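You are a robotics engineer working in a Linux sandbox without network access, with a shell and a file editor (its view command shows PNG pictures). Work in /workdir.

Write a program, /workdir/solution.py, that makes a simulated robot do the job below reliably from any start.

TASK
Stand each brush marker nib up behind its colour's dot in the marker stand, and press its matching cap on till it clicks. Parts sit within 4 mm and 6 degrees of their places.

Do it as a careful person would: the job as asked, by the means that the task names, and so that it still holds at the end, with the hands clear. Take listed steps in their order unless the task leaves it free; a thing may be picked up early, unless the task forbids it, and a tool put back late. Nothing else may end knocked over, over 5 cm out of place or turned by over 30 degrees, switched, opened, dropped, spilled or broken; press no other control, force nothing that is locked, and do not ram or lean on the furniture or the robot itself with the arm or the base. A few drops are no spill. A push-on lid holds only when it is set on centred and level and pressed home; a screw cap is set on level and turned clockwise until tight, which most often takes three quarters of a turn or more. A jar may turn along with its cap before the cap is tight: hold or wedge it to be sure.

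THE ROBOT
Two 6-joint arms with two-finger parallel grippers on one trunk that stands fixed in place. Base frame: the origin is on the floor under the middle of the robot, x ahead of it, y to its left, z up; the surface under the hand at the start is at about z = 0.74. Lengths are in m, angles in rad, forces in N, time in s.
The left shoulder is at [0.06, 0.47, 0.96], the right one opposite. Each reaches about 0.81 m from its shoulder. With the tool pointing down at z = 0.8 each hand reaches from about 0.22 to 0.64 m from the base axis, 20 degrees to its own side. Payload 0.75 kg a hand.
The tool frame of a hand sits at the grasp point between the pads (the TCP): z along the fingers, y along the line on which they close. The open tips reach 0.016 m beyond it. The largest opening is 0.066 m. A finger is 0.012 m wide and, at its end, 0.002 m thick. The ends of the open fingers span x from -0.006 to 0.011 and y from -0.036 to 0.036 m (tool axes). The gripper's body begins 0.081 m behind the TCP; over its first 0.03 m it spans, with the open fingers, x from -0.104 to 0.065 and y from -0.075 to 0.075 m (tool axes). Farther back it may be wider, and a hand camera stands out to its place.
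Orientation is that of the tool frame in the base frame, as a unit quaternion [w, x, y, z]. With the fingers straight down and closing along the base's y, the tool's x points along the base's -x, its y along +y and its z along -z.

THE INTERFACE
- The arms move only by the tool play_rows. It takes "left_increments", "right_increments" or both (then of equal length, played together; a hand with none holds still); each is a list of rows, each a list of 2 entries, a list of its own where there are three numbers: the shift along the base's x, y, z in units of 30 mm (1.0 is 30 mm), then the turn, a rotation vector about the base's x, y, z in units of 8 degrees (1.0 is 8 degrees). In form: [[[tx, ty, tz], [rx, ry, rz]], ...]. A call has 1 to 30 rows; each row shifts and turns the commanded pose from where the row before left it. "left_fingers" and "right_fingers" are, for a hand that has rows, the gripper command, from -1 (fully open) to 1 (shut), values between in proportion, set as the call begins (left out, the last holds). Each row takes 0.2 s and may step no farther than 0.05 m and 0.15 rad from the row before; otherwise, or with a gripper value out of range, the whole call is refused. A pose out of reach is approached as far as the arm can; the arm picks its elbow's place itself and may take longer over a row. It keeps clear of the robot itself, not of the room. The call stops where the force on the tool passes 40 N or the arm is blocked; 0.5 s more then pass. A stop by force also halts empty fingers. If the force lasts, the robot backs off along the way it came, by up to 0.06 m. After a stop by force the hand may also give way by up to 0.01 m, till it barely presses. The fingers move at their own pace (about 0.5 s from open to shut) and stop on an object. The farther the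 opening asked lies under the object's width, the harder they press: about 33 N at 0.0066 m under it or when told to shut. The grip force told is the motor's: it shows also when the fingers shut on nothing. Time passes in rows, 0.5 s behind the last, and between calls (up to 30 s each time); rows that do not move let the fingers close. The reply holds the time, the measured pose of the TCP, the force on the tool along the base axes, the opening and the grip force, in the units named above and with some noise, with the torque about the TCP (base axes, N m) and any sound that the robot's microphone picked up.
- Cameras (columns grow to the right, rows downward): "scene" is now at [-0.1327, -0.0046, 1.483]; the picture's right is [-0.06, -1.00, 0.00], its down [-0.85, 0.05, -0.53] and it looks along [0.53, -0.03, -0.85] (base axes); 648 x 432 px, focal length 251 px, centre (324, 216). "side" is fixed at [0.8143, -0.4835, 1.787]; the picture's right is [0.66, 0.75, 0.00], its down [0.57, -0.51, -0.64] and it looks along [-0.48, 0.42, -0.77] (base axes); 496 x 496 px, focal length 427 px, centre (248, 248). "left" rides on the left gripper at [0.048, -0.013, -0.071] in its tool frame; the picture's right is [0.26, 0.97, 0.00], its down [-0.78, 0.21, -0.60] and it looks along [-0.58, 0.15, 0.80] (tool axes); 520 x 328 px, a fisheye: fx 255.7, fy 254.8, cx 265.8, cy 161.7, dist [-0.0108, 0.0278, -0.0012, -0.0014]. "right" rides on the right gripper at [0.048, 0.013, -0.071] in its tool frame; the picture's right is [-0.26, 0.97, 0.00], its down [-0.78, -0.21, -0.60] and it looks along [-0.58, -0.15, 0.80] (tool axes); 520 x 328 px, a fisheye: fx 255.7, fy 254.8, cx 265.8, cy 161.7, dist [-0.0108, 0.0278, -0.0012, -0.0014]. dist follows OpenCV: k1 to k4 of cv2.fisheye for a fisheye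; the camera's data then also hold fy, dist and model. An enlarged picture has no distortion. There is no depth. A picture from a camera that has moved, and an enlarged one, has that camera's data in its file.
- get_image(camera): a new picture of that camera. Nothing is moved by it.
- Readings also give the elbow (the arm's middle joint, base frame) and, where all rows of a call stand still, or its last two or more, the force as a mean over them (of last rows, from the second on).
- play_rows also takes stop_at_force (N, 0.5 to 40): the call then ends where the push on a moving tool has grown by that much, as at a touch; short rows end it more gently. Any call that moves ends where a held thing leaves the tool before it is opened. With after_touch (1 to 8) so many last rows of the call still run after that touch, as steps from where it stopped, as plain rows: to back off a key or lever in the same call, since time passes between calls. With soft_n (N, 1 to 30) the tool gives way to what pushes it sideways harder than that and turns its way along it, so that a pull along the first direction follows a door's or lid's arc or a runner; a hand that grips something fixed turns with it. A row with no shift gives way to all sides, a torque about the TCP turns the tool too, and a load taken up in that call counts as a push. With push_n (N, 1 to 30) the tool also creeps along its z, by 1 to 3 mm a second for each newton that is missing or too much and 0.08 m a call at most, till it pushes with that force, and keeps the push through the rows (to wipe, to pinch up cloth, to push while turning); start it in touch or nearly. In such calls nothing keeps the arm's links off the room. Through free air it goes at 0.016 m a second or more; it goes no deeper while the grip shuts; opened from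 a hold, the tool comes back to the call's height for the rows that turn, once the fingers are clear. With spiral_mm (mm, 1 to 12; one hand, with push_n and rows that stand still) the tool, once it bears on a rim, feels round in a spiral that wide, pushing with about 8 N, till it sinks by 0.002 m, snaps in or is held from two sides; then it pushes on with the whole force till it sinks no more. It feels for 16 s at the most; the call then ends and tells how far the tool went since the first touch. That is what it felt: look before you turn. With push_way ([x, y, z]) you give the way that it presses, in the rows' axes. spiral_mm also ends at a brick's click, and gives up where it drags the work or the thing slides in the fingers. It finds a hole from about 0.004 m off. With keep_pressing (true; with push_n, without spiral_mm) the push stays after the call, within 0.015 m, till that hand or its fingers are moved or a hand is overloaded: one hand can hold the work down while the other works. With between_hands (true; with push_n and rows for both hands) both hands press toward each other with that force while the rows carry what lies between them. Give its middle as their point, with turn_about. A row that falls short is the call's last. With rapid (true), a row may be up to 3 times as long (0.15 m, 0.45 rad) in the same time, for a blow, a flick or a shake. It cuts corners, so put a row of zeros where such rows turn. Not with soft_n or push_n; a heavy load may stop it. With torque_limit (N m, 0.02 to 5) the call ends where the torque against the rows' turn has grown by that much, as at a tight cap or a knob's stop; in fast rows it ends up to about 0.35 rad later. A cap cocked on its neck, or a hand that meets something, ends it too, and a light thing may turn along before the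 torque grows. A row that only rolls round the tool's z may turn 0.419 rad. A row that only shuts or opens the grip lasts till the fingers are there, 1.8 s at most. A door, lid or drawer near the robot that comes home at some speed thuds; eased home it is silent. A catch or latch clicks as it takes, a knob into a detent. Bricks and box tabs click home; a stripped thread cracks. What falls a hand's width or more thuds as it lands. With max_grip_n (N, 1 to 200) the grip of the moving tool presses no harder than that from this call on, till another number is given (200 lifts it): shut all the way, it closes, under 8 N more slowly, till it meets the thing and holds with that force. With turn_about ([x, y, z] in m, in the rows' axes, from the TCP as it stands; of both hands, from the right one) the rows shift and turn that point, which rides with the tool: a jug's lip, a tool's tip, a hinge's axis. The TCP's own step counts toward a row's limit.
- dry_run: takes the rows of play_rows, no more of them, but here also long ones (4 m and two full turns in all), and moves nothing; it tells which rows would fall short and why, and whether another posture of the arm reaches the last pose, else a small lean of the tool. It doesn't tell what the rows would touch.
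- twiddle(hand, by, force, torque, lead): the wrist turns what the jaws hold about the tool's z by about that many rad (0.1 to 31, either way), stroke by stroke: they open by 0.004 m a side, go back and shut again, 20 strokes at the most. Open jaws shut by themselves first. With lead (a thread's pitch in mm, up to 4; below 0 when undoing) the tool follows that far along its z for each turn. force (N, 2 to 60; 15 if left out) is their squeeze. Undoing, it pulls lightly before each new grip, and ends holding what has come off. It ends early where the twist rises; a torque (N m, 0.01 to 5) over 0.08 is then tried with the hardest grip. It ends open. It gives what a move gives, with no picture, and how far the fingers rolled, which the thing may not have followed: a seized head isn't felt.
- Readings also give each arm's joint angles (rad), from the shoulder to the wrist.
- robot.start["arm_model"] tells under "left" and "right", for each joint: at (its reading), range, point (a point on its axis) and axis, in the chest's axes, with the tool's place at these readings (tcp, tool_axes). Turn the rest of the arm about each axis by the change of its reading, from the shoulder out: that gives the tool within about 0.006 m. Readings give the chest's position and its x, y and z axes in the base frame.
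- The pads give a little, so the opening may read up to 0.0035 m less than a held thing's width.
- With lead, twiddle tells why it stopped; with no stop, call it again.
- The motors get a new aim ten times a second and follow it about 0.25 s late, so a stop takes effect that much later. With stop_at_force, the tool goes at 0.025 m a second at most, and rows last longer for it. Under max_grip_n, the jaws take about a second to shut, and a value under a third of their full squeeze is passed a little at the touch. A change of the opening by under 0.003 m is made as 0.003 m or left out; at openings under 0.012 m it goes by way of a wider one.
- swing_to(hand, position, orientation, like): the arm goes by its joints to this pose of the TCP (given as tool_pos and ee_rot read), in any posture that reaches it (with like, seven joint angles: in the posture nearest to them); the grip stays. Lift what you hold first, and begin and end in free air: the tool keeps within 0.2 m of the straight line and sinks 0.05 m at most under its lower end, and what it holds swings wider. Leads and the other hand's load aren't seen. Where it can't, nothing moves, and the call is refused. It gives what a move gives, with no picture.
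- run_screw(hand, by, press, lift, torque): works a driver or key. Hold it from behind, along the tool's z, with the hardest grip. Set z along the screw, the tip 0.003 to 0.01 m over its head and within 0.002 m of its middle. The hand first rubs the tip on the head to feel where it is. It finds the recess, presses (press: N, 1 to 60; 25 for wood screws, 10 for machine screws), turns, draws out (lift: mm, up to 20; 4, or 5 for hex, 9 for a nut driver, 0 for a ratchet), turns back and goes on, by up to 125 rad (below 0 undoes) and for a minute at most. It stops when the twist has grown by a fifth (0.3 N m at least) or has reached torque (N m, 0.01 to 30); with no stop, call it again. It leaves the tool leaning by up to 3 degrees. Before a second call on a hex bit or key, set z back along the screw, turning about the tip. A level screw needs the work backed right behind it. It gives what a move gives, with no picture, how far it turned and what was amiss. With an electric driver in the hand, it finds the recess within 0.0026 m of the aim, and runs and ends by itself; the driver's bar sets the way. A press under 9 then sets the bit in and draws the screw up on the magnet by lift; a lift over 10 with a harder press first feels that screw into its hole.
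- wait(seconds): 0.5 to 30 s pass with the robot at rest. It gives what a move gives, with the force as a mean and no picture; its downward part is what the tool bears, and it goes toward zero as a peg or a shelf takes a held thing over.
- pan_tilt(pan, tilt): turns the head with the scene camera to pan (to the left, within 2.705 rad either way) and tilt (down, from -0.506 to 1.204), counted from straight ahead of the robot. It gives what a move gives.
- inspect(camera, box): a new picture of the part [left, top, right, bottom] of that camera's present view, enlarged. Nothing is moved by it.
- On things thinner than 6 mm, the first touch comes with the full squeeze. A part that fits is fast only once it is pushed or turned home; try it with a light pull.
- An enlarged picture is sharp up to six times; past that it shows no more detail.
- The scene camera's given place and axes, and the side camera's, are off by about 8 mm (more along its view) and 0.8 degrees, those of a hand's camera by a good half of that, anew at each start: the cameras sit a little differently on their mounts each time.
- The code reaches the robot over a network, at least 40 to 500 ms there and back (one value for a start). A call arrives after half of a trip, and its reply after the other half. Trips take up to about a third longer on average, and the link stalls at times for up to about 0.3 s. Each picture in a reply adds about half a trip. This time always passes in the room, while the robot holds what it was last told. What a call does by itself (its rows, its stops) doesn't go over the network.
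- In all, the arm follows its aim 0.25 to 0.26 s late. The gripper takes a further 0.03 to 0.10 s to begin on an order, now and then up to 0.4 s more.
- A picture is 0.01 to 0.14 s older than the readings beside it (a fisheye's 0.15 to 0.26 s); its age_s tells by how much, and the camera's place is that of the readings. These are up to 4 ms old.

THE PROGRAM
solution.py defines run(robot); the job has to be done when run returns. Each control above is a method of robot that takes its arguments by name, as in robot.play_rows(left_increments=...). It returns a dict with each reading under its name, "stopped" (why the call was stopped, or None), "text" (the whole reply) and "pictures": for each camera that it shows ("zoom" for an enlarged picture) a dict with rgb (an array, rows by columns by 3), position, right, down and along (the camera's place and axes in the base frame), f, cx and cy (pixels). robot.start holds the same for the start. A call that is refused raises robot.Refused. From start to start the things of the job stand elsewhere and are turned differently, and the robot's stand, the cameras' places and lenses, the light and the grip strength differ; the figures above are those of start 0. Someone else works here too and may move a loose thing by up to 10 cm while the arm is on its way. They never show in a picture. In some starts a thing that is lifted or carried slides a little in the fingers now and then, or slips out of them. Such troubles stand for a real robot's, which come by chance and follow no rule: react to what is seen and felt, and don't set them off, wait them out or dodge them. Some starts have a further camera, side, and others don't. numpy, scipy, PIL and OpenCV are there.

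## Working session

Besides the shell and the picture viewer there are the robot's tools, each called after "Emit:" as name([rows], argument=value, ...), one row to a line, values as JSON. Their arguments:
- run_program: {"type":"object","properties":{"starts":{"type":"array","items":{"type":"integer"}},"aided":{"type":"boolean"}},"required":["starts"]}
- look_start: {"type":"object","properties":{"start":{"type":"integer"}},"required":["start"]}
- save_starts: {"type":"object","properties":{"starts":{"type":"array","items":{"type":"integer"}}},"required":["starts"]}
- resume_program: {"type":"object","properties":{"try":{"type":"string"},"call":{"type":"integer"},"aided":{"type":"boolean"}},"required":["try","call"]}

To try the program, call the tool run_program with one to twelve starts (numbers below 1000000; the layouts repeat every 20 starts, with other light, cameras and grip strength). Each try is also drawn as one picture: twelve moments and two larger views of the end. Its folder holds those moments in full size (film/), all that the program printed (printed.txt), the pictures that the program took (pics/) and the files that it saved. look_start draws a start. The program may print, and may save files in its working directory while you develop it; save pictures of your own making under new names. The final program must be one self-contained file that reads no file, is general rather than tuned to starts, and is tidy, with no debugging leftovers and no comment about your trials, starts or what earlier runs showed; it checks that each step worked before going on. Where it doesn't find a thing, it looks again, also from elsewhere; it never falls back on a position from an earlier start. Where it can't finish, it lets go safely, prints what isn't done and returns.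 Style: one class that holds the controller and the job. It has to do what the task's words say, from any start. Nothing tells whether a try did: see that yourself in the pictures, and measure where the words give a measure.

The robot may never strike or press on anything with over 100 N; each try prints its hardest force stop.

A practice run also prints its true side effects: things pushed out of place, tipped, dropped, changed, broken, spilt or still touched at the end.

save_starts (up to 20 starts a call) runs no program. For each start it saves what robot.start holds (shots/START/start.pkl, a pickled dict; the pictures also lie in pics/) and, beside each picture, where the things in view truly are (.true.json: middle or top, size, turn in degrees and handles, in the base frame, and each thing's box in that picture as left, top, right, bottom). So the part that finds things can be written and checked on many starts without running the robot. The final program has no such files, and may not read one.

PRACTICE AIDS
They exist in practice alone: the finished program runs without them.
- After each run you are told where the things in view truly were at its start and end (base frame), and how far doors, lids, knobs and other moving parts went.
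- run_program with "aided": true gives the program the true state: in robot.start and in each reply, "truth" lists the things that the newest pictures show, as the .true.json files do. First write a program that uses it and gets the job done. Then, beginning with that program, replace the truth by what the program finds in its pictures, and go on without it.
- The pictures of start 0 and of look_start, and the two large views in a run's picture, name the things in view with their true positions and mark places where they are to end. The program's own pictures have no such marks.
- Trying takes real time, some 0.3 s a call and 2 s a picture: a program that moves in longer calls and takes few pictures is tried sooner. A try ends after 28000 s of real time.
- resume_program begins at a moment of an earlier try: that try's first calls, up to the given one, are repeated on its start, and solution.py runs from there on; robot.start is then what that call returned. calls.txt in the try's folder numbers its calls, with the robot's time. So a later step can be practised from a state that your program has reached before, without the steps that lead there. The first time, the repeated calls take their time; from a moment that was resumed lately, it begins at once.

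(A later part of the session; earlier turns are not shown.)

```bash
cd /workdir && cat dev/p/30_things.py
```

```text
# ---------------------------------------------------------------- markers and caps

def lathe(corners, *rings):
    """The corners of a convex part from its rings (height, radius)."""
    circle = placed(spin(Z, np.arange(corners) * 2 * np.pi / corners), X)
    return np.concatenate([circle * radius + height * Z for height, radius in rings])


# A thing's frame sits at the end that is to point down; z runs along the thing.
MARKER = Record(name='marker', length=0.132, body=0.105, radius=0.007, rest=0.006,
                parts=[lathe(6, (0, 0.0059), (0.001, 0.00693), (0.105, 0.00693)),
                       lathe(12, (0.120, 0.0027), (0.132, 0.0005))])
CAP = Record(name='cap', length=0.035, body=0.035, radius=0.008, rest=0.008,
             parts=[lathe(24, (0, 0.008), (0.033, 0.008), (0.035, 0.0065))])


def core(thing):
    """The ends of a rod that, with the thing's radius, fills the thing."""
    return placed(thing.frame, np.outer([0.004, thing.shape.length - 0.004], Z))


def load_balls(load):
    heights = np.linspace(0.005, load.shape.length - 0.005, round(load.shape.length / 0.012))
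    return np.column_stack([placed(load.hold, np.outer(heights, Z)), np.full(len(heights), load.shape.radius)])


def lying(shape, middle, heading):
    return pose(middle) @ spin(Z, heading + np.pi / 2) @ spin(X, np.pi / 2) @ slide(Z, -shape.body / 2)


def hull(view, points):
    """Indices and pixels of the points that bound the picture of a convex part."""
    pixels = project(view, points).clip(-1e4, 1e4)
    order = cv2.convexHull(np.float32(pixels), returnPoints=False)[:, 0]
    return order, pixels[order]


def pixels_per_metre(view, point):
    return view.focal / max((point - origin(view.frame)) @ axis_of(view.frame), 0.03)


def blanked(view, parts):
    """The view with these convex parts painted black, as if something hid them."""
    cover = np.zeros(view.labels.shape, np.uint8)
    for points in parts:
        if ((points - origin(view.frame)) @ axis_of(view.frame) > 0.01).all():
            outline = np.int32(hull(view, points)[1].round())
            cv2.fillConvexPoly(cover, outline, 1)
            cv2.polylines(cover, [outline], True, 1, 1 + int(0.003 * pixels_per_metre(view, points.mean(0))))
    return Record(**{**vars(view), 'rgb': view.rgb * (1 - cover)[..., None], 'labels': np.where(cover, DARK, view.labels)})


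def probes(shape, frames, eye):
    """For each pose, points just within and just outside the outline that the eye sees."""
    axis, foot = axis_of(frames)[:, None], origin(frames)[:, None]
    heights = np.linspace(0.003, shape.body - 0.003, 6)
    spine = foot + axis * np.r_[heights, heights, 0, 0, 0, shape.body, shape.body, shape.body][:, None]
    sight = unit(spine - eye)
    across = unit(np.cross(sight, axis))
    along = np.cross(across, sight) * np.repeat([0, -1, 1], [12, 3, 3])[:, None]
    sideways = across * np.r_[[-1] * 6, [1] * 6, [-0.4, 0, 0.4] * 2][:, None]
    bulge = shape.radius * abs(dot(sight, axis))[..., None]
    return [spine + sideways * (shape.radius + step) + along * (bulge + step) for step in (-0.003, 0.003)]


def likeness(shape, colour, views, near):
    """A function that tells, for poses, how well each view shows the thing there (up to about 1)."""
    masks = [cv2.GaussianBlur(np.float32(view.labels == colour), (0, 0), 0.0015 * pixels_per_metre(view, near))
             for view in views]

    def scores(frames):
        sides = [[sample(mask, project(view, points)) for points in probes(shape, frames, origin(view.frame))]
                 for view, mask in zip(views, masks)]
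        return np.array([(within - outside).mean(-1) for within, outside in sides])

    return scores


def search(prior, scores, random, count=500):
    """The best of many drawn poses, drawn ever closer round the good ones."""
    x = random.normal(size=(count, 7)) * np.linspace(0, 2, count)[:, None]
    for shrink in range(1, 9):
        merit = scores(varied(prior, x)).sum(0) - 0.004 * dot(x, x)
        best = x[np.argsort(-merit)[:20]]
        steps = random.normal(size=(300, 7)) * random.uniform(0, 0.7 ** shrink, (300, 1))
        x = np.concatenate([best, best.repeat(15, 0) + steps])
    return best[0]


def thing_marks(view, shape, colour, frame, reach, held):
    """Edges of the right colour near the thing's outline; a held thing's edges to black are the fingers'."""
    scale = pixels_per_metre(view, placed(frame, shape.body / 2 * Z))
    points, normals = [], []
    for part in shape.parts:
        order, pixels = hull(view, placed(frame, part))
        loop = part[np.r_[order, order[0]]]
        arc = np.r_[0, np.cumsum(norm(np.diff(loop, axis=0), axis=1))]
        stations = np.arange(0.001, arc[-1], 0.002)
        points.append(np.column_stack([np.interp(stations, arc, column) for column in loop.T]))
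        normals.append(unit(np.roll(pixels, -1, 0) - pixels)[np.searchsorted(arc, stations) - 1, ::-1] * [1, -1])
    points, normals = np.concatenate(points), np.concatenate(normals)
    pixels = project(view, placed(frame, points))

    def test(inner, outer, inner_rgb, outer_rgb):
        return (inner == colour) & (outer != colour) & (outer_rgb.max(-1) >= 45 * held)

    offsets, found = find_edges(view, pixels, normals, 2 + int(reach * scale), test)
    return Record(view=view, points=points[found], pixels=(pixels + normals * offsets[:, None])[found],
                  normals=normals[found], noise=0.3 + 0.0003 * scale, sought=len(points))


def fit_thing(shape, colour, prior, views, random, held=False):
    """The pose that fits the views best, its doubt, and the share of the outline that each view bears out."""
    scores = likeness(shape, colour, views, origin(prior.frame))
    x = search(prior, scores, random)
    for reach in (0.003, 0.002, 0.001):
        marks = [thing_marks(view, shape, colour, varied(prior, x), reach, held) for view in views]
        x, covariance, errors = solve(prior, x, marks, 1500 * reach)
    borne_out = np.split(abs(errors) < 2, np.cumsum([len(m.points) for m in marks]))
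    feet = origin(varied(prior, x + np.linalg.cholesky(covariance).T))
    frame = varied(prior, x)
    return Record(frame=frame, likeness=scores(frame[None])[:, 0], doubt=norm(feet - origin(frame), axis=0),
                  shares=np.array([good.sum() / m.sought for good, m in zip(borne_out, marks)]))


def patches(view, colour, height):
    """Where patches of a colour would lie at this height, and their areas there."""
    mask = cv2.morphologyEx(np.uint8(view.labels == colour), cv2.MORPH_CLOSE, np.ones((3, 3)))
    _, _, stats, middles = cv2.connectedComponentsWithStats(mask)
    places = on_level(view, middles[1:], height)
    return places, stats[1:, 4] / np.array([pixels_per_metre(view, place) for place in places]) ** 2


def resting_guesses(shape, ground):
    """The ways in which a thing can rest on level ground near a point."""
    headings = np.arange(6) * np.pi / 3 if shape is MARKER else np.arange(3) * np.pi / 3
    frames = [lying(shape, ground + shape.rest * Z, heading) for heading in headings]
    if shape is CAP:
        frames.append(pose(ground))
    return [guess(frame, pose(ground), (0.007, 0.007, 0.002), (0.004, 0.004, 0.4)) for frame in frames]


def unevenness(view, frame, height):
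    """How unevenly lit an end of a cap is: the closed end is flat, the open one is a dark pit."""
    disc = lathe(16, *[(height, radius) for radius in (0.0015, 0.0032, 0.0045, 0.0056)])
    shifts = np.column_stack(grid(*[np.linspace(-0.0015, 0.0015, 7)] * 2, [0]))
    light = sample(view.rgb, project(view, placed(frame, disc + shifts[:, None]))).max(-1)
    low, high = np.percentile(light, [8, 92], axis=1)
    return ((high - low) / (high + 8)).min()


def nib_seen(view, colour, frame):
    """How much of the marker's colour shows where its nib would be."""
    spots = np.column_stack(grid(*[np.linspace(-0.003, 0.003, 5)] * 2, np.linspace(0.119, 0.131, 7)))
    return sample(np.float32(view.labels == colour), project(view, placed(frame, spots))[None]).mean()


def end_for_end(shape, frame):
    return frame @ slide(Z, shape.body) @ spin(X, np.pi)


def middle_of(thing):
    return placed(thing.frame, thing.shape.body / 2 * Z)


# ---------------------------------------------------------------- grips

GAP = 0.025                                       # the opening with which the fingers go round a thing
TIPS = np.column_stack(grid([-0.003, 0.007], [-GAP / 2 - 0.002, GAP / 2 + 0.002], [0.016]))
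# A grip: the tool's lean toward the thing's lower end, the side of the camera, the height on the thing.
MARKER.grips = np.column_stack(grid(np.radians([-28, -14, 0, 12, 20, 28, 36, 45, 54]), [0, np.pi], [0.092, 0.072, 0.04]))
CAP.grips = np.column_stack(grid(np.radians([-20, 0, 12, 20, 28, 36, 45, 54, 70, 86]), [0, np.pi], [0.024, 0.016]))


def gripping(frame, grips, round_by, floor):
    """Tool poses for grips taken from a side of the thing, and how far the tips get past its axis."""
    upright = abs(axis_of(frame)[..., 2:]) > 0.7
    frame = pointing(origin(frame), axis_of(frame), np.where(upright, X, Z))
    tool = (frame @ slide(Z, grips[..., 2]) @ spin(Z, round_by) @ spin(Y, -np.pi / 2 - grips[..., 0])
            @ spin(Z, grips[..., 1]) @ pose([-0.002, 0, -0.007]))
    too_low = np.maximum(floor + 0.0008 - placed(tool, TIPS)[..., 2].min(-1), 0)
    back = too_low / np.maximum(-axis_of(tool)[..., 2], 0.05)
    return tool @ slide(Z, -back), 0.009 - back
```

```bash
cd /workdir && cat dev/p/40_ctrl.py
```

```text
# ---------------------------------------------------------------- the robot at work

class Job:
    """The controller of both arms and their cameras, and the job done with them."""

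    def __init__(self, robot):
        self.robot = robot
        self.reading = robot.start
        self.random = np.random.default_rng(0)
        self.cameras = {name: Record(picture=robot.start['pictures'][name], fix=np.eye(4), balance=np.ones(3))
                        for name in ('scene', *SIDE)}
        self.arms = {}
        for hand in SIDE:
            tool = forward(hand, self.joints(hand))
            self.arms[hand] = Record(
                aim=forward(hand, lifted(hand, self.joints(hand))), bias=np.zeros(6), gap=WIDEST, load=None, base=np.eye(4), offsets=np.zeros(6),
                mount=inv(tool) @ camera_frame(self.cameras[hand].picture))
        self.stand = self.mat = self.mat_size = None
        self.markers, self.caps = [
            [Record(name='%s %s' % (name, shape.name), colour=colour, shape=shape, frame=None, state='loose', known=False)
             for colour, name in enumerate(COLOURS)] for shape in (MARKER, CAP)]
        self.things = self.markers + self.caps

    # ------------------------------------------------------------ where the arms are

    def joints(self, hand):
        q = np.delete(self.reading[hand + '_joint angles'], 2)
        return q * np.where([1, 0, 0, 1, 0, 1], -SIDE[hand], 1)

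    def tool(self, hand, q=None):
        arm = self.arms[hand]
        return arm.base @ forward(hand, (self.joints(hand) if q is None else q) + arm.offsets)

    def posture(self, hand, tool):
        arm = self.arms[hand]
        return inverse(hand, inv(arm.base) @ tool) - arm.offsets

    def balls(self, hand, q, gap, load=None):
        """Middles and radii of balls that fill an arm and what it holds."""
        arm = self.arms[hand]
        elbow, _, tool = links(hand, q + arm.offsets)
        balls = gripper_balls(gap)
        if load is not None:
            balls = np.concatenate([balls, load_balls(load)])
        forearm = np.outer(np.arange(6) * 0.05, Z)
        middles = np.concatenate([placed(arm.base @ tool, balls[:, :3]), placed(arm.base @ elbow, forearm)], -2)
        return middles, np.r_[balls[:, 3], np.full(6, 0.042)]

    # ------------------------------------------------------------ free room

    @property
    def floor(self):
        return self.stand[2, 3] - STAND[2]

    def room(self, points, ignore=()):
        """Distance from points to the furniture, the stand and the things, but not to the mat."""
        over_mat = placed(inv(self.mat), points)
        card = np.maximum(0.87 * (self.mat_size[0] - over_mat[..., 0]) + 0.5 * over_mat[..., 2],
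                          np.maximum(abs(over_mat[..., 1]) - 0.26, over_mat[..., 2] - 0.28))
        distances = [card, box_distance(placed(inv(self.stand), points), -STAND[2] * Z, STAND),
                     box_distance(points, np.array([-0.11, 0, 0.6]), np.array([0.3, 0.6, 0.235]))]
        distances += [rod_distance(points, shoulder(hand) - Z, shoulder(hand)) - 0.08 for hand in SIDE]
        distances += [rod_distance(points, *core(thing)) - thing.shape.radius for thing in self.things
                      if thing.frame is not None and thing.state != 'held' and thing.name not in ignore]
        return np.min(distances, 0)

    def clearance(self, hand, q, gap=None, load=None, ignore=(), alone=False):
        """The least room round an arm in each of these postures."""
        middles, radii = self.balls(hand, q, self.arms[hand].gap if gap is None else gap, load)
        fine = radii < 0.0085                     # fingertips and what they hold may touch the mat
        room = np.minimum(self.room(middles, ignore), middles[..., 2] - self.floor + 0.009 * fine) - 0.003 * ~fine
        if not alone:
            other = OTHER[hand]
            elbow, wrist, tool = links(other, self.joints(other))
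            for start, end, radius in ((origin(elbow), origin(wrist), 0.07),
                                       (placed(tool, -0.06 * Z), placed(tool, -0.13 * Z), 0.14)):
                room = np.minimum(room, rod_distance(middles, start, end) - radius)
        return (room - radii).min(-1)

    def route(self, hand, goal, margin):
        """Postures that lead to the goal with room to spare: a lazily checked road map."""
        start, load = self.joints(hand), self.arms[hand].load
        ends = self.tool(hand, np.array([start, goal]))
        tight = self.clearance(hand, np.array([start, goal]), load=load) - 0.002
        between = start + np.outer(np.r_[[0] * 4, [1] * 4, self.random.uniform(-0.2, 1.2, 90).clip(0, 1)], goal - start)
        shifts = np.concatenate([np.outer([0.03, 0.06, 0.1, 0.15] * 2, Z),
                                 self.random.uniform([-0.14, -0.12, 0], [0.05, 0.12, 0.2], (90, 3))])
        stops = self.posture(hand, pose(shifts) @ self.tool(hand, between))
        raised = between[8:40] - np.outer(self.random.uniform(0.1, 0.7, 32), np.eye(6)[1])
        stops = np.concatenate([stops, raised])
        nodes = np.concatenate([[start, goal], stops[joint_room(stops) > 0]])
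        places = origin(self.tool(hand, nodes))
        cost = 0.03 + norm(places[:, None] - places, axis=-1) + 0.08 * norm(nodes[:, None] - nodes, axis=-1)
        free = set()
        for _ in range(600):
            before = dijkstra(cost, indices=1, return_predecessors=True)[1]
            if before[0] < 0:
                break
            path = [0]
            while path[-1] != 1:
                path.append(before[path[-1]])
            for a, b in set(zip(path, path[1:])) - free:
                q = subdivided(hand, nodes[[a, b]], 0.008, 0.06)
                away = norm(origin(self.tool(hand, q))[:, None] - origin(ends), axis=-1)
                if (self.clearance(hand, q, load=load) < np.minimum(margin, (tight + 0.1 * away).min(1))).any():
                    cost[a, b] = cost[b, a] = np.inf
                    break
                free.add((a, b))
            else:
                return nodes[path]
        raise RuntimeError('no free way for the %s arm' % hand)

    # ------------------------------------------------------------ moving

    def play(self, hand, aims, gap=None, **options):
        """Send joint aims, one a row; a stop is raised as an error."""
        arm = self.arms[hand]
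        if gap is not None:
            options[hand + '_fingers'] = 1 - 2 * gap / WIDEST
        for first in range(0, len(aims), 30):
            poses = np.concatenate([[arm.aim], forward(hand, aims[first:first + 30])])
            rows = steps_between(poses[:-1], poses[1:]).reshape(-1, 2, 3) / [[0.03], [np.radians(8)]]
            self.reading = self.robot.play_rows(**{hand + '_increments': rows.tolist()}, **options)
            arm.aim, arm.gap = poses[-1], self.reading[hand + '_finger_gap']
            if self.reading['stopped']:
                arm.aim = forward(hand, lifted(hand, self.joints(hand)))
                raise RuntimeError(self.reading['stopped'])

    def follow(self, hand, aims, shift, turn, rest=1, **options):
        path = subdivided(hand, np.concatenate([[inverse(hand, self.arms[hand].aim)], aims]), shift, turn)
        self.play(hand, np.concatenate([path] + [path[-1:]] * rest), **options)

    def travel(self, hand, goal, margin=0.02, **options):
        """A long move through free air; it ends within some millimetres of the goal."""
        self.follow(hand, lifted(hand, self.route(hand, goal, margin)[1:]), 0.035, 0.125, 2, **options)
        self.arms[hand].bias = np.zeros(6)

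    def glide(self, hand, goal, speed=0.05, free=True, **options):
        """A short straight move, with each joint aimed beyond its goal by as much as it lags."""
        arm, start, tool = self.arms[hand], self.joints(hand), self.tool(hand)
        way = np.outer(np.linspace(0, 1, 5), steps_between(tool, goal))
        q = self.posture(hand, pose(origin(tool) + way[:, :3]) @ turned(way[:, 3:]) @ pose(axes=tool[:3, :3]))
        lead = JOINT_LAG * ((q[-1] - start) / 0.0015).clip(-1, 1) ** 3
        aims = lifted(hand, q) + arm.bias + lead
        self.follow(hand, aims if norm(way[-1, :3]) > 0.012 else aims[-1:], 0.2 * speed, 0.06, **options)
        if free:
            moved = self.joints(hand) - start
            slack = aims[-1] - arm.bias - lifted(hand, self.joints(hand))
            arm.bias += 0.8 * (slack - np.where(abs(moved) > 0.0025, JOINT_LAG * np.sign(moved),
                                                slack.clip(-JOINT_LAG, JOINT_LAG)))

    def settle(self, hand, goal, tolerance=(0.0007, 0.0007, 0.0015), point=np.zeros(3)):
        """Glide until a point that rides with the tool is where the goal has it; gives the miss."""
        for attempt in range(10):
            self.glide(hand, goal)
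            miss = placed(self.tool(hand), point) - placed(goal, point)
            if norm(miss / tolerance) < 1 + 0.1 * attempt:
                break
        return miss

    def set_gap(self, hand, gap, rows=3, **options):
        self.play(hand, np.tile(inverse(hand, self.arms[hand].aim), (rows, 1)), gap, **options)

    # ------------------------------------------------------------ looking

    def eye(self, name, picture=None):
        """The true pose of a camera."""
        camera = self.cameras[name]
        if name == 'scene':
            return camera_frame(camera.picture) @ camera.fix
        mount = self.arms[name].mount
        return self.tool(name, picture and inverse(name, camera_frame(picture) @ inv(mount))) @ mount @ camera.fix

    def pixels(self, name, points):
        picture, local = self.cameras[name].picture, placed(inv(self.eye(name)), points)
        angle = np.arctan2(norm(local[..., :2], axis=-1, keepdims=True), local[..., 2:])
        spread = np.tan(np.minimum(angle, 1.4)) if name == 'scene' else angle
        return unit(local[..., :2]) * spread * picture['f'] + [picture['cx'], picture['cy']]

    def look(self, name, points, margin=0.0):
        """An enlarged view of what lies within the margin of these points; None if that is out of sight."""
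        camera = self.cameras[name]
        size = np.array(camera.picture['rgb'].shape[1::-1])
        pixels = self.pixels(name, np.reshape(points, (-1, 1, 3)) + margin * np.r_[np.eye(3), -np.eye(3)])
        low, high = pixels.min((0, 1)).clip(0, size), pixels.max((0, 1)).clip(0, size)
        if (high - low).min() < 4:
            return None
        grow = np.maximum(size / 6 - (high - low), 0) / 2
        box = np.r_[(low - grow).clip(0, size), (high + grow).clip(0, size)]
        picture = self.robot.inspect(camera=name, box=box.tolist())['pictures']['zoom']
        return make_view(picture, self.eye(name, picture), camera.balance)

    def vantages(self, hand, target, distances, elevations, count=1500):
        """Postures, drawn at random, from which the hand's camera sees the target past the fingers."""
        distance, elevation = self.random.uniform(*distances, count), self.random.uniform(*elevations, count)
        back = placed(spin(Z, self.random.uniform(-np.pi, np.pi, count)) @ spin(Y, -elevation), X)
        eyes = pointing(target + back * distance[:, None], -back, self.random.normal(size=(count, 3)))
        sight = pointing(origin(self.arms[hand].mount), np.array([-0.3, 0.08 * SIDE[hand], 0.95]), X)
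        q = self.posture(hand, eyes @ inv(sight))
        return q[joint_room(q) > 0.12]

    def stand_corners(self):
        return placed(self.stand, STAND * [[-1, -1, 0], [-1, 1, 0], [1, -1, 0], [1, 1, 0]])

    def sight_stand(self, name, shift, turn):
        """The stand as a camera sees it, if that camera's pose is off by about so much."""
        view = self.look(name, self.stand_corners(), 0.01 + shift)
        dots = view and spot_stand(view, self.stand[2, 3])
        fit = dots and fit_stand(view, guess(self.stand, view.frame, shift, turn), dots)
        return fit and Record(view=view, seen=inv(view.frame) @ fit.frame, covariance=fit.covariance)

    # ------------------------------------------------------------ getting ready

    def rest_posture(self, hand):
        return inverse(hand, pointing([0.33, 0.54 * SIDE[hand], 1.0], np.array([0.12, -0.52 * SIDE[hand], -0.85]), -Z))

    def survey(self):
        for hand in SIDE:
            self.follow(hand, [self.rest_posture(hand)], 0.035, 0.125)
        view = self.look('scene', np.column_stack(grid([0.2, 0.8], [-0.35, 0.35], [0.79])))
        self.stand = spot_stand(view, 0.745 + STAND[2]).frame
        self.mat, self.mat_size = find_mat(self.look('scene', origin(self.stand) + np.column_stack(grid([-0.3, 0.3], [-0.6, 0.6], [-0.04]))), self.stand)

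    def calibrate(self):
        """Find the errors of the joints and the cameras' mounts from views of the stand."""
        shots = {hand: [] for hand in SIDE}
        for hand in SIDE:
            q = self.vantages(hand, origin(self.stand), (0.17, 0.45), (0.55, 1.4), 5000)
            q = q[(abs(q[:, 3]) < 1.7) & (self.clearance(hand, q) > 0.05) & (origin(self.tool(hand, q))[:, 2] < 1.1)]
            for goal in tour(self.joints(hand), spread_out(q, 12)):
                self.travel(hand, goal, 0.04)
                shot = self.sight_stand(hand, 0.02, 0.08)
                if shot:
                    shot.q = self.joints(hand)
                    shots[hand].append(shot)
            self.travel(hand, self.rest_posture(hand), 0.04)
        self.stand, errors, misfit = adjust(shots, {hand: arm.mount for hand, arm in self.arms.items()}, self.stand)
        for hand, arm in self.arms.items():
            arm.base, arm.offsets, self.cameras[hand].fix = errors[hand]
        shot = self.sight_stand('scene', 0.012, 0.02)
        self.cameras['scene'].fix = inv(camera_frame(self.cameras['scene'].picture)) @ self.stand @ inv(shot.seen)
        return misfit
```

```bash
cd /workdir && cat dev/p/50_find.py dev/p/60_plan.py dev/p/70_act.py; cat dev/dbg.py dev/x4.py
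```

```text
    # ------------------------------------------------------------ finding things

    def without_doubles(self, view, thing):
        """The view with all else of the thing's colour hidden: its dot and its marker or cap."""
        parts = [placed(self.stand, DOTS[thing.colour] + lathe(16, (0, 0.01)))]
        partner = (self.caps if thing.shape is MARKER else self.markers)[thing.colour]
        if partner.frame is not None:
            shown = partner.shape.parts[:1] if thing.state in ('perched', 'home') else partner.shape.parts
            parts += [placed(partner.frame, part) for part in shown]
        return blanked(view, parts)

    def measure(self, thing, prior, views):
        views = [self.without_doubles(view, thing) for view in views if view]
        return fit_thing(thing.shape, thing.colour, prior, views, self.random, thing.state == 'held')

    def views_at_stand(self, points, cameras=('scene', *SIDE)):
        """Views of these points, each lined up with the stand where enough of that shows."""
        around = np.concatenate([np.reshape(points, (-1, 3)), [points[0] * [1, 1, 0] + self.stand[2, 3] * Z]])
        views = [view for view in (self.look(name, around, 0.05) for name in cameras) if view]
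        for view in views:
            fit = fit_stand(view, guess(self.stand, view.frame, 0.0015, 0.003))
            if fit:
                view.frame = self.stand @ inv(fit.frame) @ view.frame
        return views

    def table_views(self):
        length, width = self.mat_size + 0.1
        return [self.look('scene', placed(self.mat, np.column_stack(grid([-length, length], [-0.08 * side, width * side], [0]))))
                for side in (1, -1)]

    def spot(self, thing, views):
        """The best fit of a resting thing to any patch of its colour, or None."""
        fits = []
        for view in views:
            view = self.without_doubles(view, thing)
            places, areas = patches(view, thing.colour, self.floor + 0.01)
            likely = (areas > 6e-5) & (areas < 4e-3) & (self.room(places, [t.name for t in self.things]) > -0.01)
            likely &= (abs(placed(inv(self.mat), places)[:, :2]) < self.mat_size + 0.12).all(1)
            for place in places[likely][np.argsort(-areas[likely])][:3]:
                fits += [fit_thing(thing.shape, thing.colour, prior, [view], self.random)
                         for prior in resting_guesses(thing.shape, place - 0.01 * Z)]
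        return max([fit for fit in fits if fit.likeness[0] > 0.4], default=None,
                   key=lambda fit: fit.likeness[0] + fit.shares[0])

    def take_stock(self):
        """Bring the places of the stand and of all loose things up to date."""
        views = self.table_views()
        for thing in self.things:
            if thing.state != 'loose':
                continue
            if thing.frame is None or likeness(thing.shape, thing.colour, views, middle_of(thing))(thing.frame[None]).max() < 0.6:
                fit = self.spot(thing, views)
                thing.frame, thing.known = fit and fit.frame, False

    def resting(self, thing, shift=0.003, turn=0.08):
        return guess(thing.frame, pose(middle_of(thing)), (shift, shift, 0.0015), (0.004, 0.004, turn))

    def examine(self, thing):
        """A close look at a loose thing: how it rests, and which end is which."""
        if thing.frame is None:
            raise RuntimeError('it is nowhere to be seen')
        if thing.known:
            return
        ground = np.r_[middle_of(thing)[:2], self.floor]
        view = self.look('scene', ground, 0.08)
        fits = [self.measure(thing, prior, [view]) for prior in resting_guesses(thing.shape, ground)]
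        thing.frame = max(fits, key=lambda fit: fit.likeness[0] + fit.shares[0]).frame
        other_way = end_for_end(thing.shape, thing.frame)
        if thing.shape is MARKER:
            thing.frame = max(thing.frame, other_way, key=lambda frame: nib_seen(view, thing.colour, frame))
        elif thing.frame[2, 2] < 0.7 and self.is_reversed(thing):
            thing.frame = other_way
        thing.known = True

    def is_reversed(self, cap):
        """Whether the end taken for the cap's top is its mouth; a hand's camera looks at the ends."""
        middle, evidence, side = middle_of(cap), 0, 0
        hand = 'left' if middle[1] > 0 else 'right'
        q = self.vantages(hand, middle, (0.14, 0.24), (0.55, 1.0), 5000)
        q = q[self.clearance(hand, q) > 0.02]
        sights = unit(placed(self.tool(hand, q), origin(self.arms[hand].mount)) - middle)
        facing = sights @ axis_of(cap.frame)
        ends = middle + np.outer(np.sign(facing), axis_of(cap.frame)) * CAP.length / 2
        hidden = self.room(ends + np.multiply.outer(np.arange(1, 9) * 0.008, sights), [cap.name]).min(0) < 0.007
        cost = 0.06 * norm(q - self.joints(hand), axis=1) - abs(facing) + 2 * hidden
        for _ in range(4):
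            best = np.argmin(cost + (facing * side > 0))
            side, cost[best] = np.sign(facing[best]), np.inf
            self.travel(hand, q[best])
            view, prior = self.look(hand, middle, 0.03), self.resting(cap)
            prior.frame = cap.frame if side > 0 else end_for_end(CAP, cap.frame)
            fit = self.measure(cap, prior, [view])
            if fit.shares[0] < 0.4:
                cap.frame = None
                raise RuntimeError('it is no longer where it was')
            evidence += facing[best] * (unevenness(view, fit.frame, CAP.length) - 0.3)
            if abs(evidence) > 0.09:
                break
        return evidence > 0

    # ------------------------------------------------------------ planning

    def seat(self, thing):
        """Where the thing belongs."""
        if thing.shape is MARKER:
            return self.stand @ pose(HOLES[thing.colour] - HOLE_DEPTH * Z)
        return pose(placed(self.markers[thing.colour].frame, MARKER.body * Z))

    def strain(self, hand, tools, ignore):
        """How awkward it is to work at these tool poses, coming and going from behind or from above."""
        q = self.posture(hand, np.array([tools, tools @ slide(Z, -0.035), slide(Z, 0.035) @ tools]))
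        slack = np.minimum(joint_room(q).min(0), 0.9 - abs(q - q[0]).max((0, -1)))
        room = np.full(slack.shape, -1.0)
        for part in np.array_split(np.flatnonzero(slack > 0), 1 + (slack > 0).sum() // 300):
            room[part] = self.clearance(hand, q[:, part], GAP, ignore=ignore, alone=True).min(0)
        return np.where(room > -0.006, 3 * np.exp(-room.clip(-0.01) / 0.005) + 2 * np.exp(-slack.clip(0) / 0.08), np.inf)

    def ways_to_grip(self, hand, thing, frames, ignore):
        """For each pose of the thing and each grip, the least cost and the side to come from."""
        upright = abs(frames[0, 2, 2]) > 0.7
        sides = np.radians(np.arange(0, 360, 10) if upright else np.arange(-24, 25, 8))
        tools, bite = gripping(frames[:, None, None], thing.shape.grips[:, None], sides, self.floor)
        cost = np.full(bite.shape, np.inf)
        cost[bite > 0.001] = self.strain(hand, tools[bite > 0.001], ignore) + 8 * np.exp(-bite[bite > 0.001] / 0.0012)
        return cost.min(-1), sides[cost.argmin(-1)]

    def free_spots(self, thing):
        """Poses in which the thing could be put down on the mat, well clear of all else."""
        count = 1500
        places = placed(self.mat, self.random.uniform(-1, 1, (count, 3)) * np.r_[self.mat_size, 0])
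        frames = pose(places) if thing.shape is CAP else lying(
            MARKER, places + MARKER.rest * Z, self.random.uniform(-np.pi, np.pi, count))
        spine = placed(frames, np.outer(np.linspace(0, thing.shape.length, 8), Z))
        free = (abs(placed(inv(self.mat), spine)[..., :2]) < self.mat_size - 0.02).all((1, 2))
        sight = unit(origin(self.eye('scene')) - spine)
        for distance, need in ((0, 0.028), (0.03, 0.012), (0.06, 0.012), (0.1, 0.01), (0.14, 0.01)):
            free &= self.room(spine + distance * sight, [thing.name]).min(1) > need
        return frames[free][:60 if thing.shape is CAP else 110]

    def plan(self, thing):
        """The hand and the grip for a thing, and where to put it down if one grip can't bring it home."""
        grips, own = thing.shape.grips, [thing.name]
        take = {hand: self.ways_to_grip(hand, thing, thing.frame[None], own) for hand in SIDE}
        liking = np.where(grips[:, 0] < 0, np.inf, 30 * (grips[0, 2] - grips[:, 2]))
        give = {hand: liking + self.ways_to_grip(hand, thing, self.seat(thing)[None],
                                                 own + [self.markers[thing.colour].name])[0] for hand in SIDE}
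        costs, spots = np.array([take[hand][0] + give[hand] for hand in SIDE]), [None]
        if costs.min() > min(take[hand][0].min() for hand in SIDE) + 3:
            frames = self.free_spots(thing)
            there = {hand: self.ways_to_grip(hand, thing, frames, own)[0] for hand in SIDE}
            onward = np.min([there[hand] + give[hand] for hand in SIDE], (0, 2))
            staged = np.array([take[hand][0] + there[hand] + onward[:, None] + 1.5 for hand in SIDE])
            costs, spots = np.concatenate([costs, staged], 1), [None, *frames]
        if not np.isfinite(costs.min()):
            raise RuntimeError('neither hand can get at it')
        which, spot, grip = np.unravel_index(costs.argmin(), costs.shape)
        hand = list(SIDE)[which]
        return Record(hand=hand, grip=grips[grip], side=take[hand][1][0, grip], spot=spots[spot], cost=costs.min())

    def best_turn(self, hand, frame):
        """An upright pose for the held thing, turned about its axis as suits the arm best."""
        load = self.arms[hand].load
        frames = frame @ spin(Z, np.radians(np.arange(0, 360, 4)))
        cost = self.strain(hand, frames @ inv(load.hold), [load.name, self.markers[load.colour].name])
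        if not np.isfinite(cost.min()):
            raise RuntimeError('it sits badly in the fingers')
        return frames[cost.argmin()]

    # ------------------------------------------------------------ handling things

    def pick(self, thing, plan):
        hand, arm = plan.hand, self.arms[plan.hand]
        tool = gripping(thing.frame, plan.grip, plan.side, self.floor)[0]
        self.travel(hand, self.posture(hand, tool @ slide(Z, -0.035)), gap=GAP)
        self.glide(hand, tool @ slide(Z, -0.025))
        fit = self.measure(thing, self.resting(thing), [self.look(hand, core(thing), 0.02)])
        if fit.shares[0] < 0.2:
            thing.frame = None
            raise RuntimeError('it is no longer where it was')
        floor = self.floor + fit.frame[2, 3] - thing.frame[2, 3]
        thing.frame = fit.frame
        tool = gripping(thing.frame, plan.grip, plan.side, floor)[0]
        self.settle(hand, tool @ slide(Z, -0.016), (0.0012, 0.0012, 0.003))
        self.settle(hand, tool, (0.0012, 0.0012, 0.001))
        self.set_gap(hand, 0, 6)
        thing.state, thing.hold, arm.load = 'held', inv(self.tool(hand)) @ thing.frame, thing
        self.glide(hand, slide(Z, 0.035) @ self.tool(hand))

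    def check_hold(self, hand, views, shift=0.003, turn=0.1):
        load, tool = self.arms[hand].load, self.tool(hand)
        fit = self.measure(load, guess(tool @ load.hold, tool @ slide(Z, 0.01), (shift, 0.0012, shift), (0.02, turn, 0.02), 0.4), views)
        load.frame, load.hold = fit.frame, inv(tool) @ fit.frame
        return fit


import pickle,time,os
from PIL import Image
np.set_printoptions(precision=1,suppress=True,linewidth=220)
LOG=open('log.txt','w')
def say(*a): print(*a,file=LOG,flush=True)
def pack(v): return v and Record(rgb=np.uint8(v.rgb.round().clip(0,255)),frame=v.frame,focal=v.focal,centre=v.centre)
class Dbg(Job):
    n=0
    def t(s): return '%.0f'%s.reading['time']
    def true(s,name):
        tr={t['name']:t for t in s.reading.get('truth') or []}; t=tr.get(name.replace(' marker',' brush marker').replace(' cap',' marker cap'))
        if 'marker stand' in tr and not hasattr(s,'off'): s.off=origin(s.stand)-tr['marker stand']['centre']-[0,0,.022]
        return t and hasattr(s,'off') and Record(c=t['centre']+s.off,tilt=t['tilt'],z=np.array(t['foot_top_z'])+s.off[2])
    def measure(s,thing,prior,views):
        f=super().measure(thing,prior,views); s.n+=1; tr=s.true(thing.name); os.makedirs('m',exist_ok=True)
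        if prior.spread[5]!=0.4:
            pickle.dump(Record(name=thing.name,colour=thing.colour,state=thing.state,prior=prior,fit=f,views=[pack(s.without_doubles(v,thing)) for v in views if v]),open('m/%03d.pkl'%s.n,'wb'))
            say(s.t(),' m%d'%s.n,thing.name,thing.state,'d',twist_of(inv(prior.pivot)@f.frame@inv(prior.frame)@prior.pivot)[:3]*1e3,'turn %.1f tilt %.1f'%(np.degrees(norm(np.cross(axis_of(f.frame),axis_of(prior.frame)))),np.degrees(np.arccos(min(1,f.frame[2,2])))),'like',np.int32(f.likeness*100),'sh',np.int32(f.shares*100),'doubt',f.doubt*1e3,*(['err',(placed(f.frame,thing.shape.length/2*Z)-tr.c)*1e3,tr.tilt] if tr else []))
        return f
    def plan(s,thing):
        t=time.process_time(); p=super().plan(thing)
        say(s.t(),'PLAN',thing.name,p.hand,'lean %.0f cam %s s %.0f side %.0f cost %.1f'%(np.degrees(p.grip[0]),'below' if p.grip[1] else 'above',p.grip[2]*1e3,np.degrees(p.side),p.cost),'' if p.spot is None else 'via %s'%(origin(p.spot)*100),'cpu %.1f'%(time.process_time()-t)); return p
    def settle(s,hand,*a,**k):
        t=s.reading['time']; m=super().settle(hand,*a,**k); say(s.t(),' settle',m*1e3,'%.0fs'%(s.reading['time']-t)); return m
    def play(s,hand,aims,gap=None,**o):
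        try: super().play(hand,aims,gap,**o)
        finally:
            r=s.reading; extra={k:v for k,v in r.items() if not k.startswith(('left','right','chest','head')) and k not in('time','text','truth','pictures') and v}
            if extra: say(s.t(),'  !',extra)
    def st(s,hand,tag,name):
        r=s.reading; tr=s.true(name); say(s.t(),tag,'tcp',origin(s.tool(hand))*1e3,'F',r[hand+'_force'],'gap',r[hand+'_finger_gap'],r[hand+'_finger_force'],*(['true',tr.c*1e3,tr.tilt,tr.z*1e3,'in hand',placed(inv(s.tool(hand)),tr.c)*1e3] if tr else []))
def run(robot):
    j=Dbg(robot); j.survey(); say('misfit',j.calibrate(),j.t()); t=time.process_time(); j.take_stock(); say('stock cpu',time.process_time()-t)
    for th in j.things:
        tr=j.true(th.name); say(th.name,th.frame is not None and ((middle_of(th)-(tr.c if tr else 0))*1e3,round(th.frame[2,2])))
    for c in (2,3):
        th=j.markers[c]; j.examine(th); p=j.plan(th); h=p.hand; j.pick(th,p); j.st(h,'lifted',th.name); robot.get_image(camera=h)
        F=j.best_turn(h,j.seat(th)); at=lambda z: slide(Z,HOLE_DEPTH+z)@F@inv(th.hold)
        j.travel(h,j.posture(h,at(.025))); j.glide(h,at(.012)); j.st(h,'hover',th.name); robot.get_image(camera=h)
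        for z in (.004,.003):
            th.frame=j.tool(h)@th.hold; j.check_hold(h,j.views_at_stand(core(th))); F=pointing(origin(F),Z,th.frame[:3,0]); j.settle(h,at(z),point=origin(th.hold)); j.st(h,'low',th.name)
        for z in (-.004,-.012,-.02):
            j.glide(h,at(z),.012,False); j.st(h,'in %s'%((placed(j.tool(h),origin(th.hold))-origin(F))*1e3),th.name)
        j.set_gap(h,GAP,5); j.st(h,'open',th.name); j.glide(h,j.tool(h)@slide(Z,-.035)); j.travel(h,j.rest_posture(h),gap=WIDEST)
        th.state='home'; j.arms[h].load=None; th.frame=F
        th.frame=j.measure(th,guess(F,F@slide(Z,.015),(.0007,.0007,.004),(.04,.04,1e-4),.4),j.views_at_stand(core(th))).frame; say('in stand',placed(inv(j.stand),origin(th.frame))*1e3)
    for c in (2,3):
        th=j.caps[c]; j.examine(th); p=j.plan(th); h=p.hand; j.pick(th,p); j.st(h,'lifted',th.name); robot.get_image(camera=h)
        F=j.best_turn(h,j.seat(th)); at=lambda z: slide(axis_of(j.markers[c].frame),z)@F@inv(th.hold)
        j.travel(h,j.posture(h,at(.05))); j.glide(h,at(.036)); j.st(h,'hover',th.name); robot.get_image(camera=h)
        th.frame=j.tool(h)@th.hold; j.check_hold(h,j.views_at_stand(core(th))); F=pointing(origin(F),Z,th.frame[:3,0]); j.settle(h,at(.03),point=origin(th.hold))
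        for z in (.02,.012,.006,.001):
            j.glide(h,at(z),.012,False); j.st(h,'on %s'%((placed(j.tool(h),origin(th.hold))-origin(F))*1e3),th.name)
        j.views_at_stand(core(th))
        a0=inverse(h,j.arms[h].aim); q0=j.joints(h); Jz=jacobian(h,q0,th.hold)[2]; K=np.array([300,130,130,25,40,15.])
        for f in (3,6,9,12,15,18,21,24,27):
            try: j.follow(h,[a0-f*Jz/K],.004,.05)
            except RuntimeError as e: say(e); break
            j.st(h,'press %d %s'%(f,(placed(j.tool(h),origin(th.hold))-origin(F))*1e3),th.name)
            r=j.reading; say('     defl',(inverse(h,j.arms[h].aim)-j.joints(h)-a0+q0)*1e3,'tau',jacobian(h,j.joints(h)).T@np.r_[r[h+'_force'],r[h+'_moment']]*10,[l for l in r['text'].split('\n') if 'lick' in l or 'ound' in l])
        j.views_at_stand(core(th))
        j.follow(h,[a0],.008,.05); j.set_gap(h,GAP,5); j.st(h,'open',th.name); j.glide(h,j.tool(h)@slide(Z,-.035)); th.state='home'; j.arms[h].load=None; th.frame=F; j.travel(h,j.rest_posture(h),gap=WIDEST)
        j.measure(th,guess(F,F,(.003,.003,.004),(.04,.04,1e-4)),j.views_at_stand(core(th)))
```

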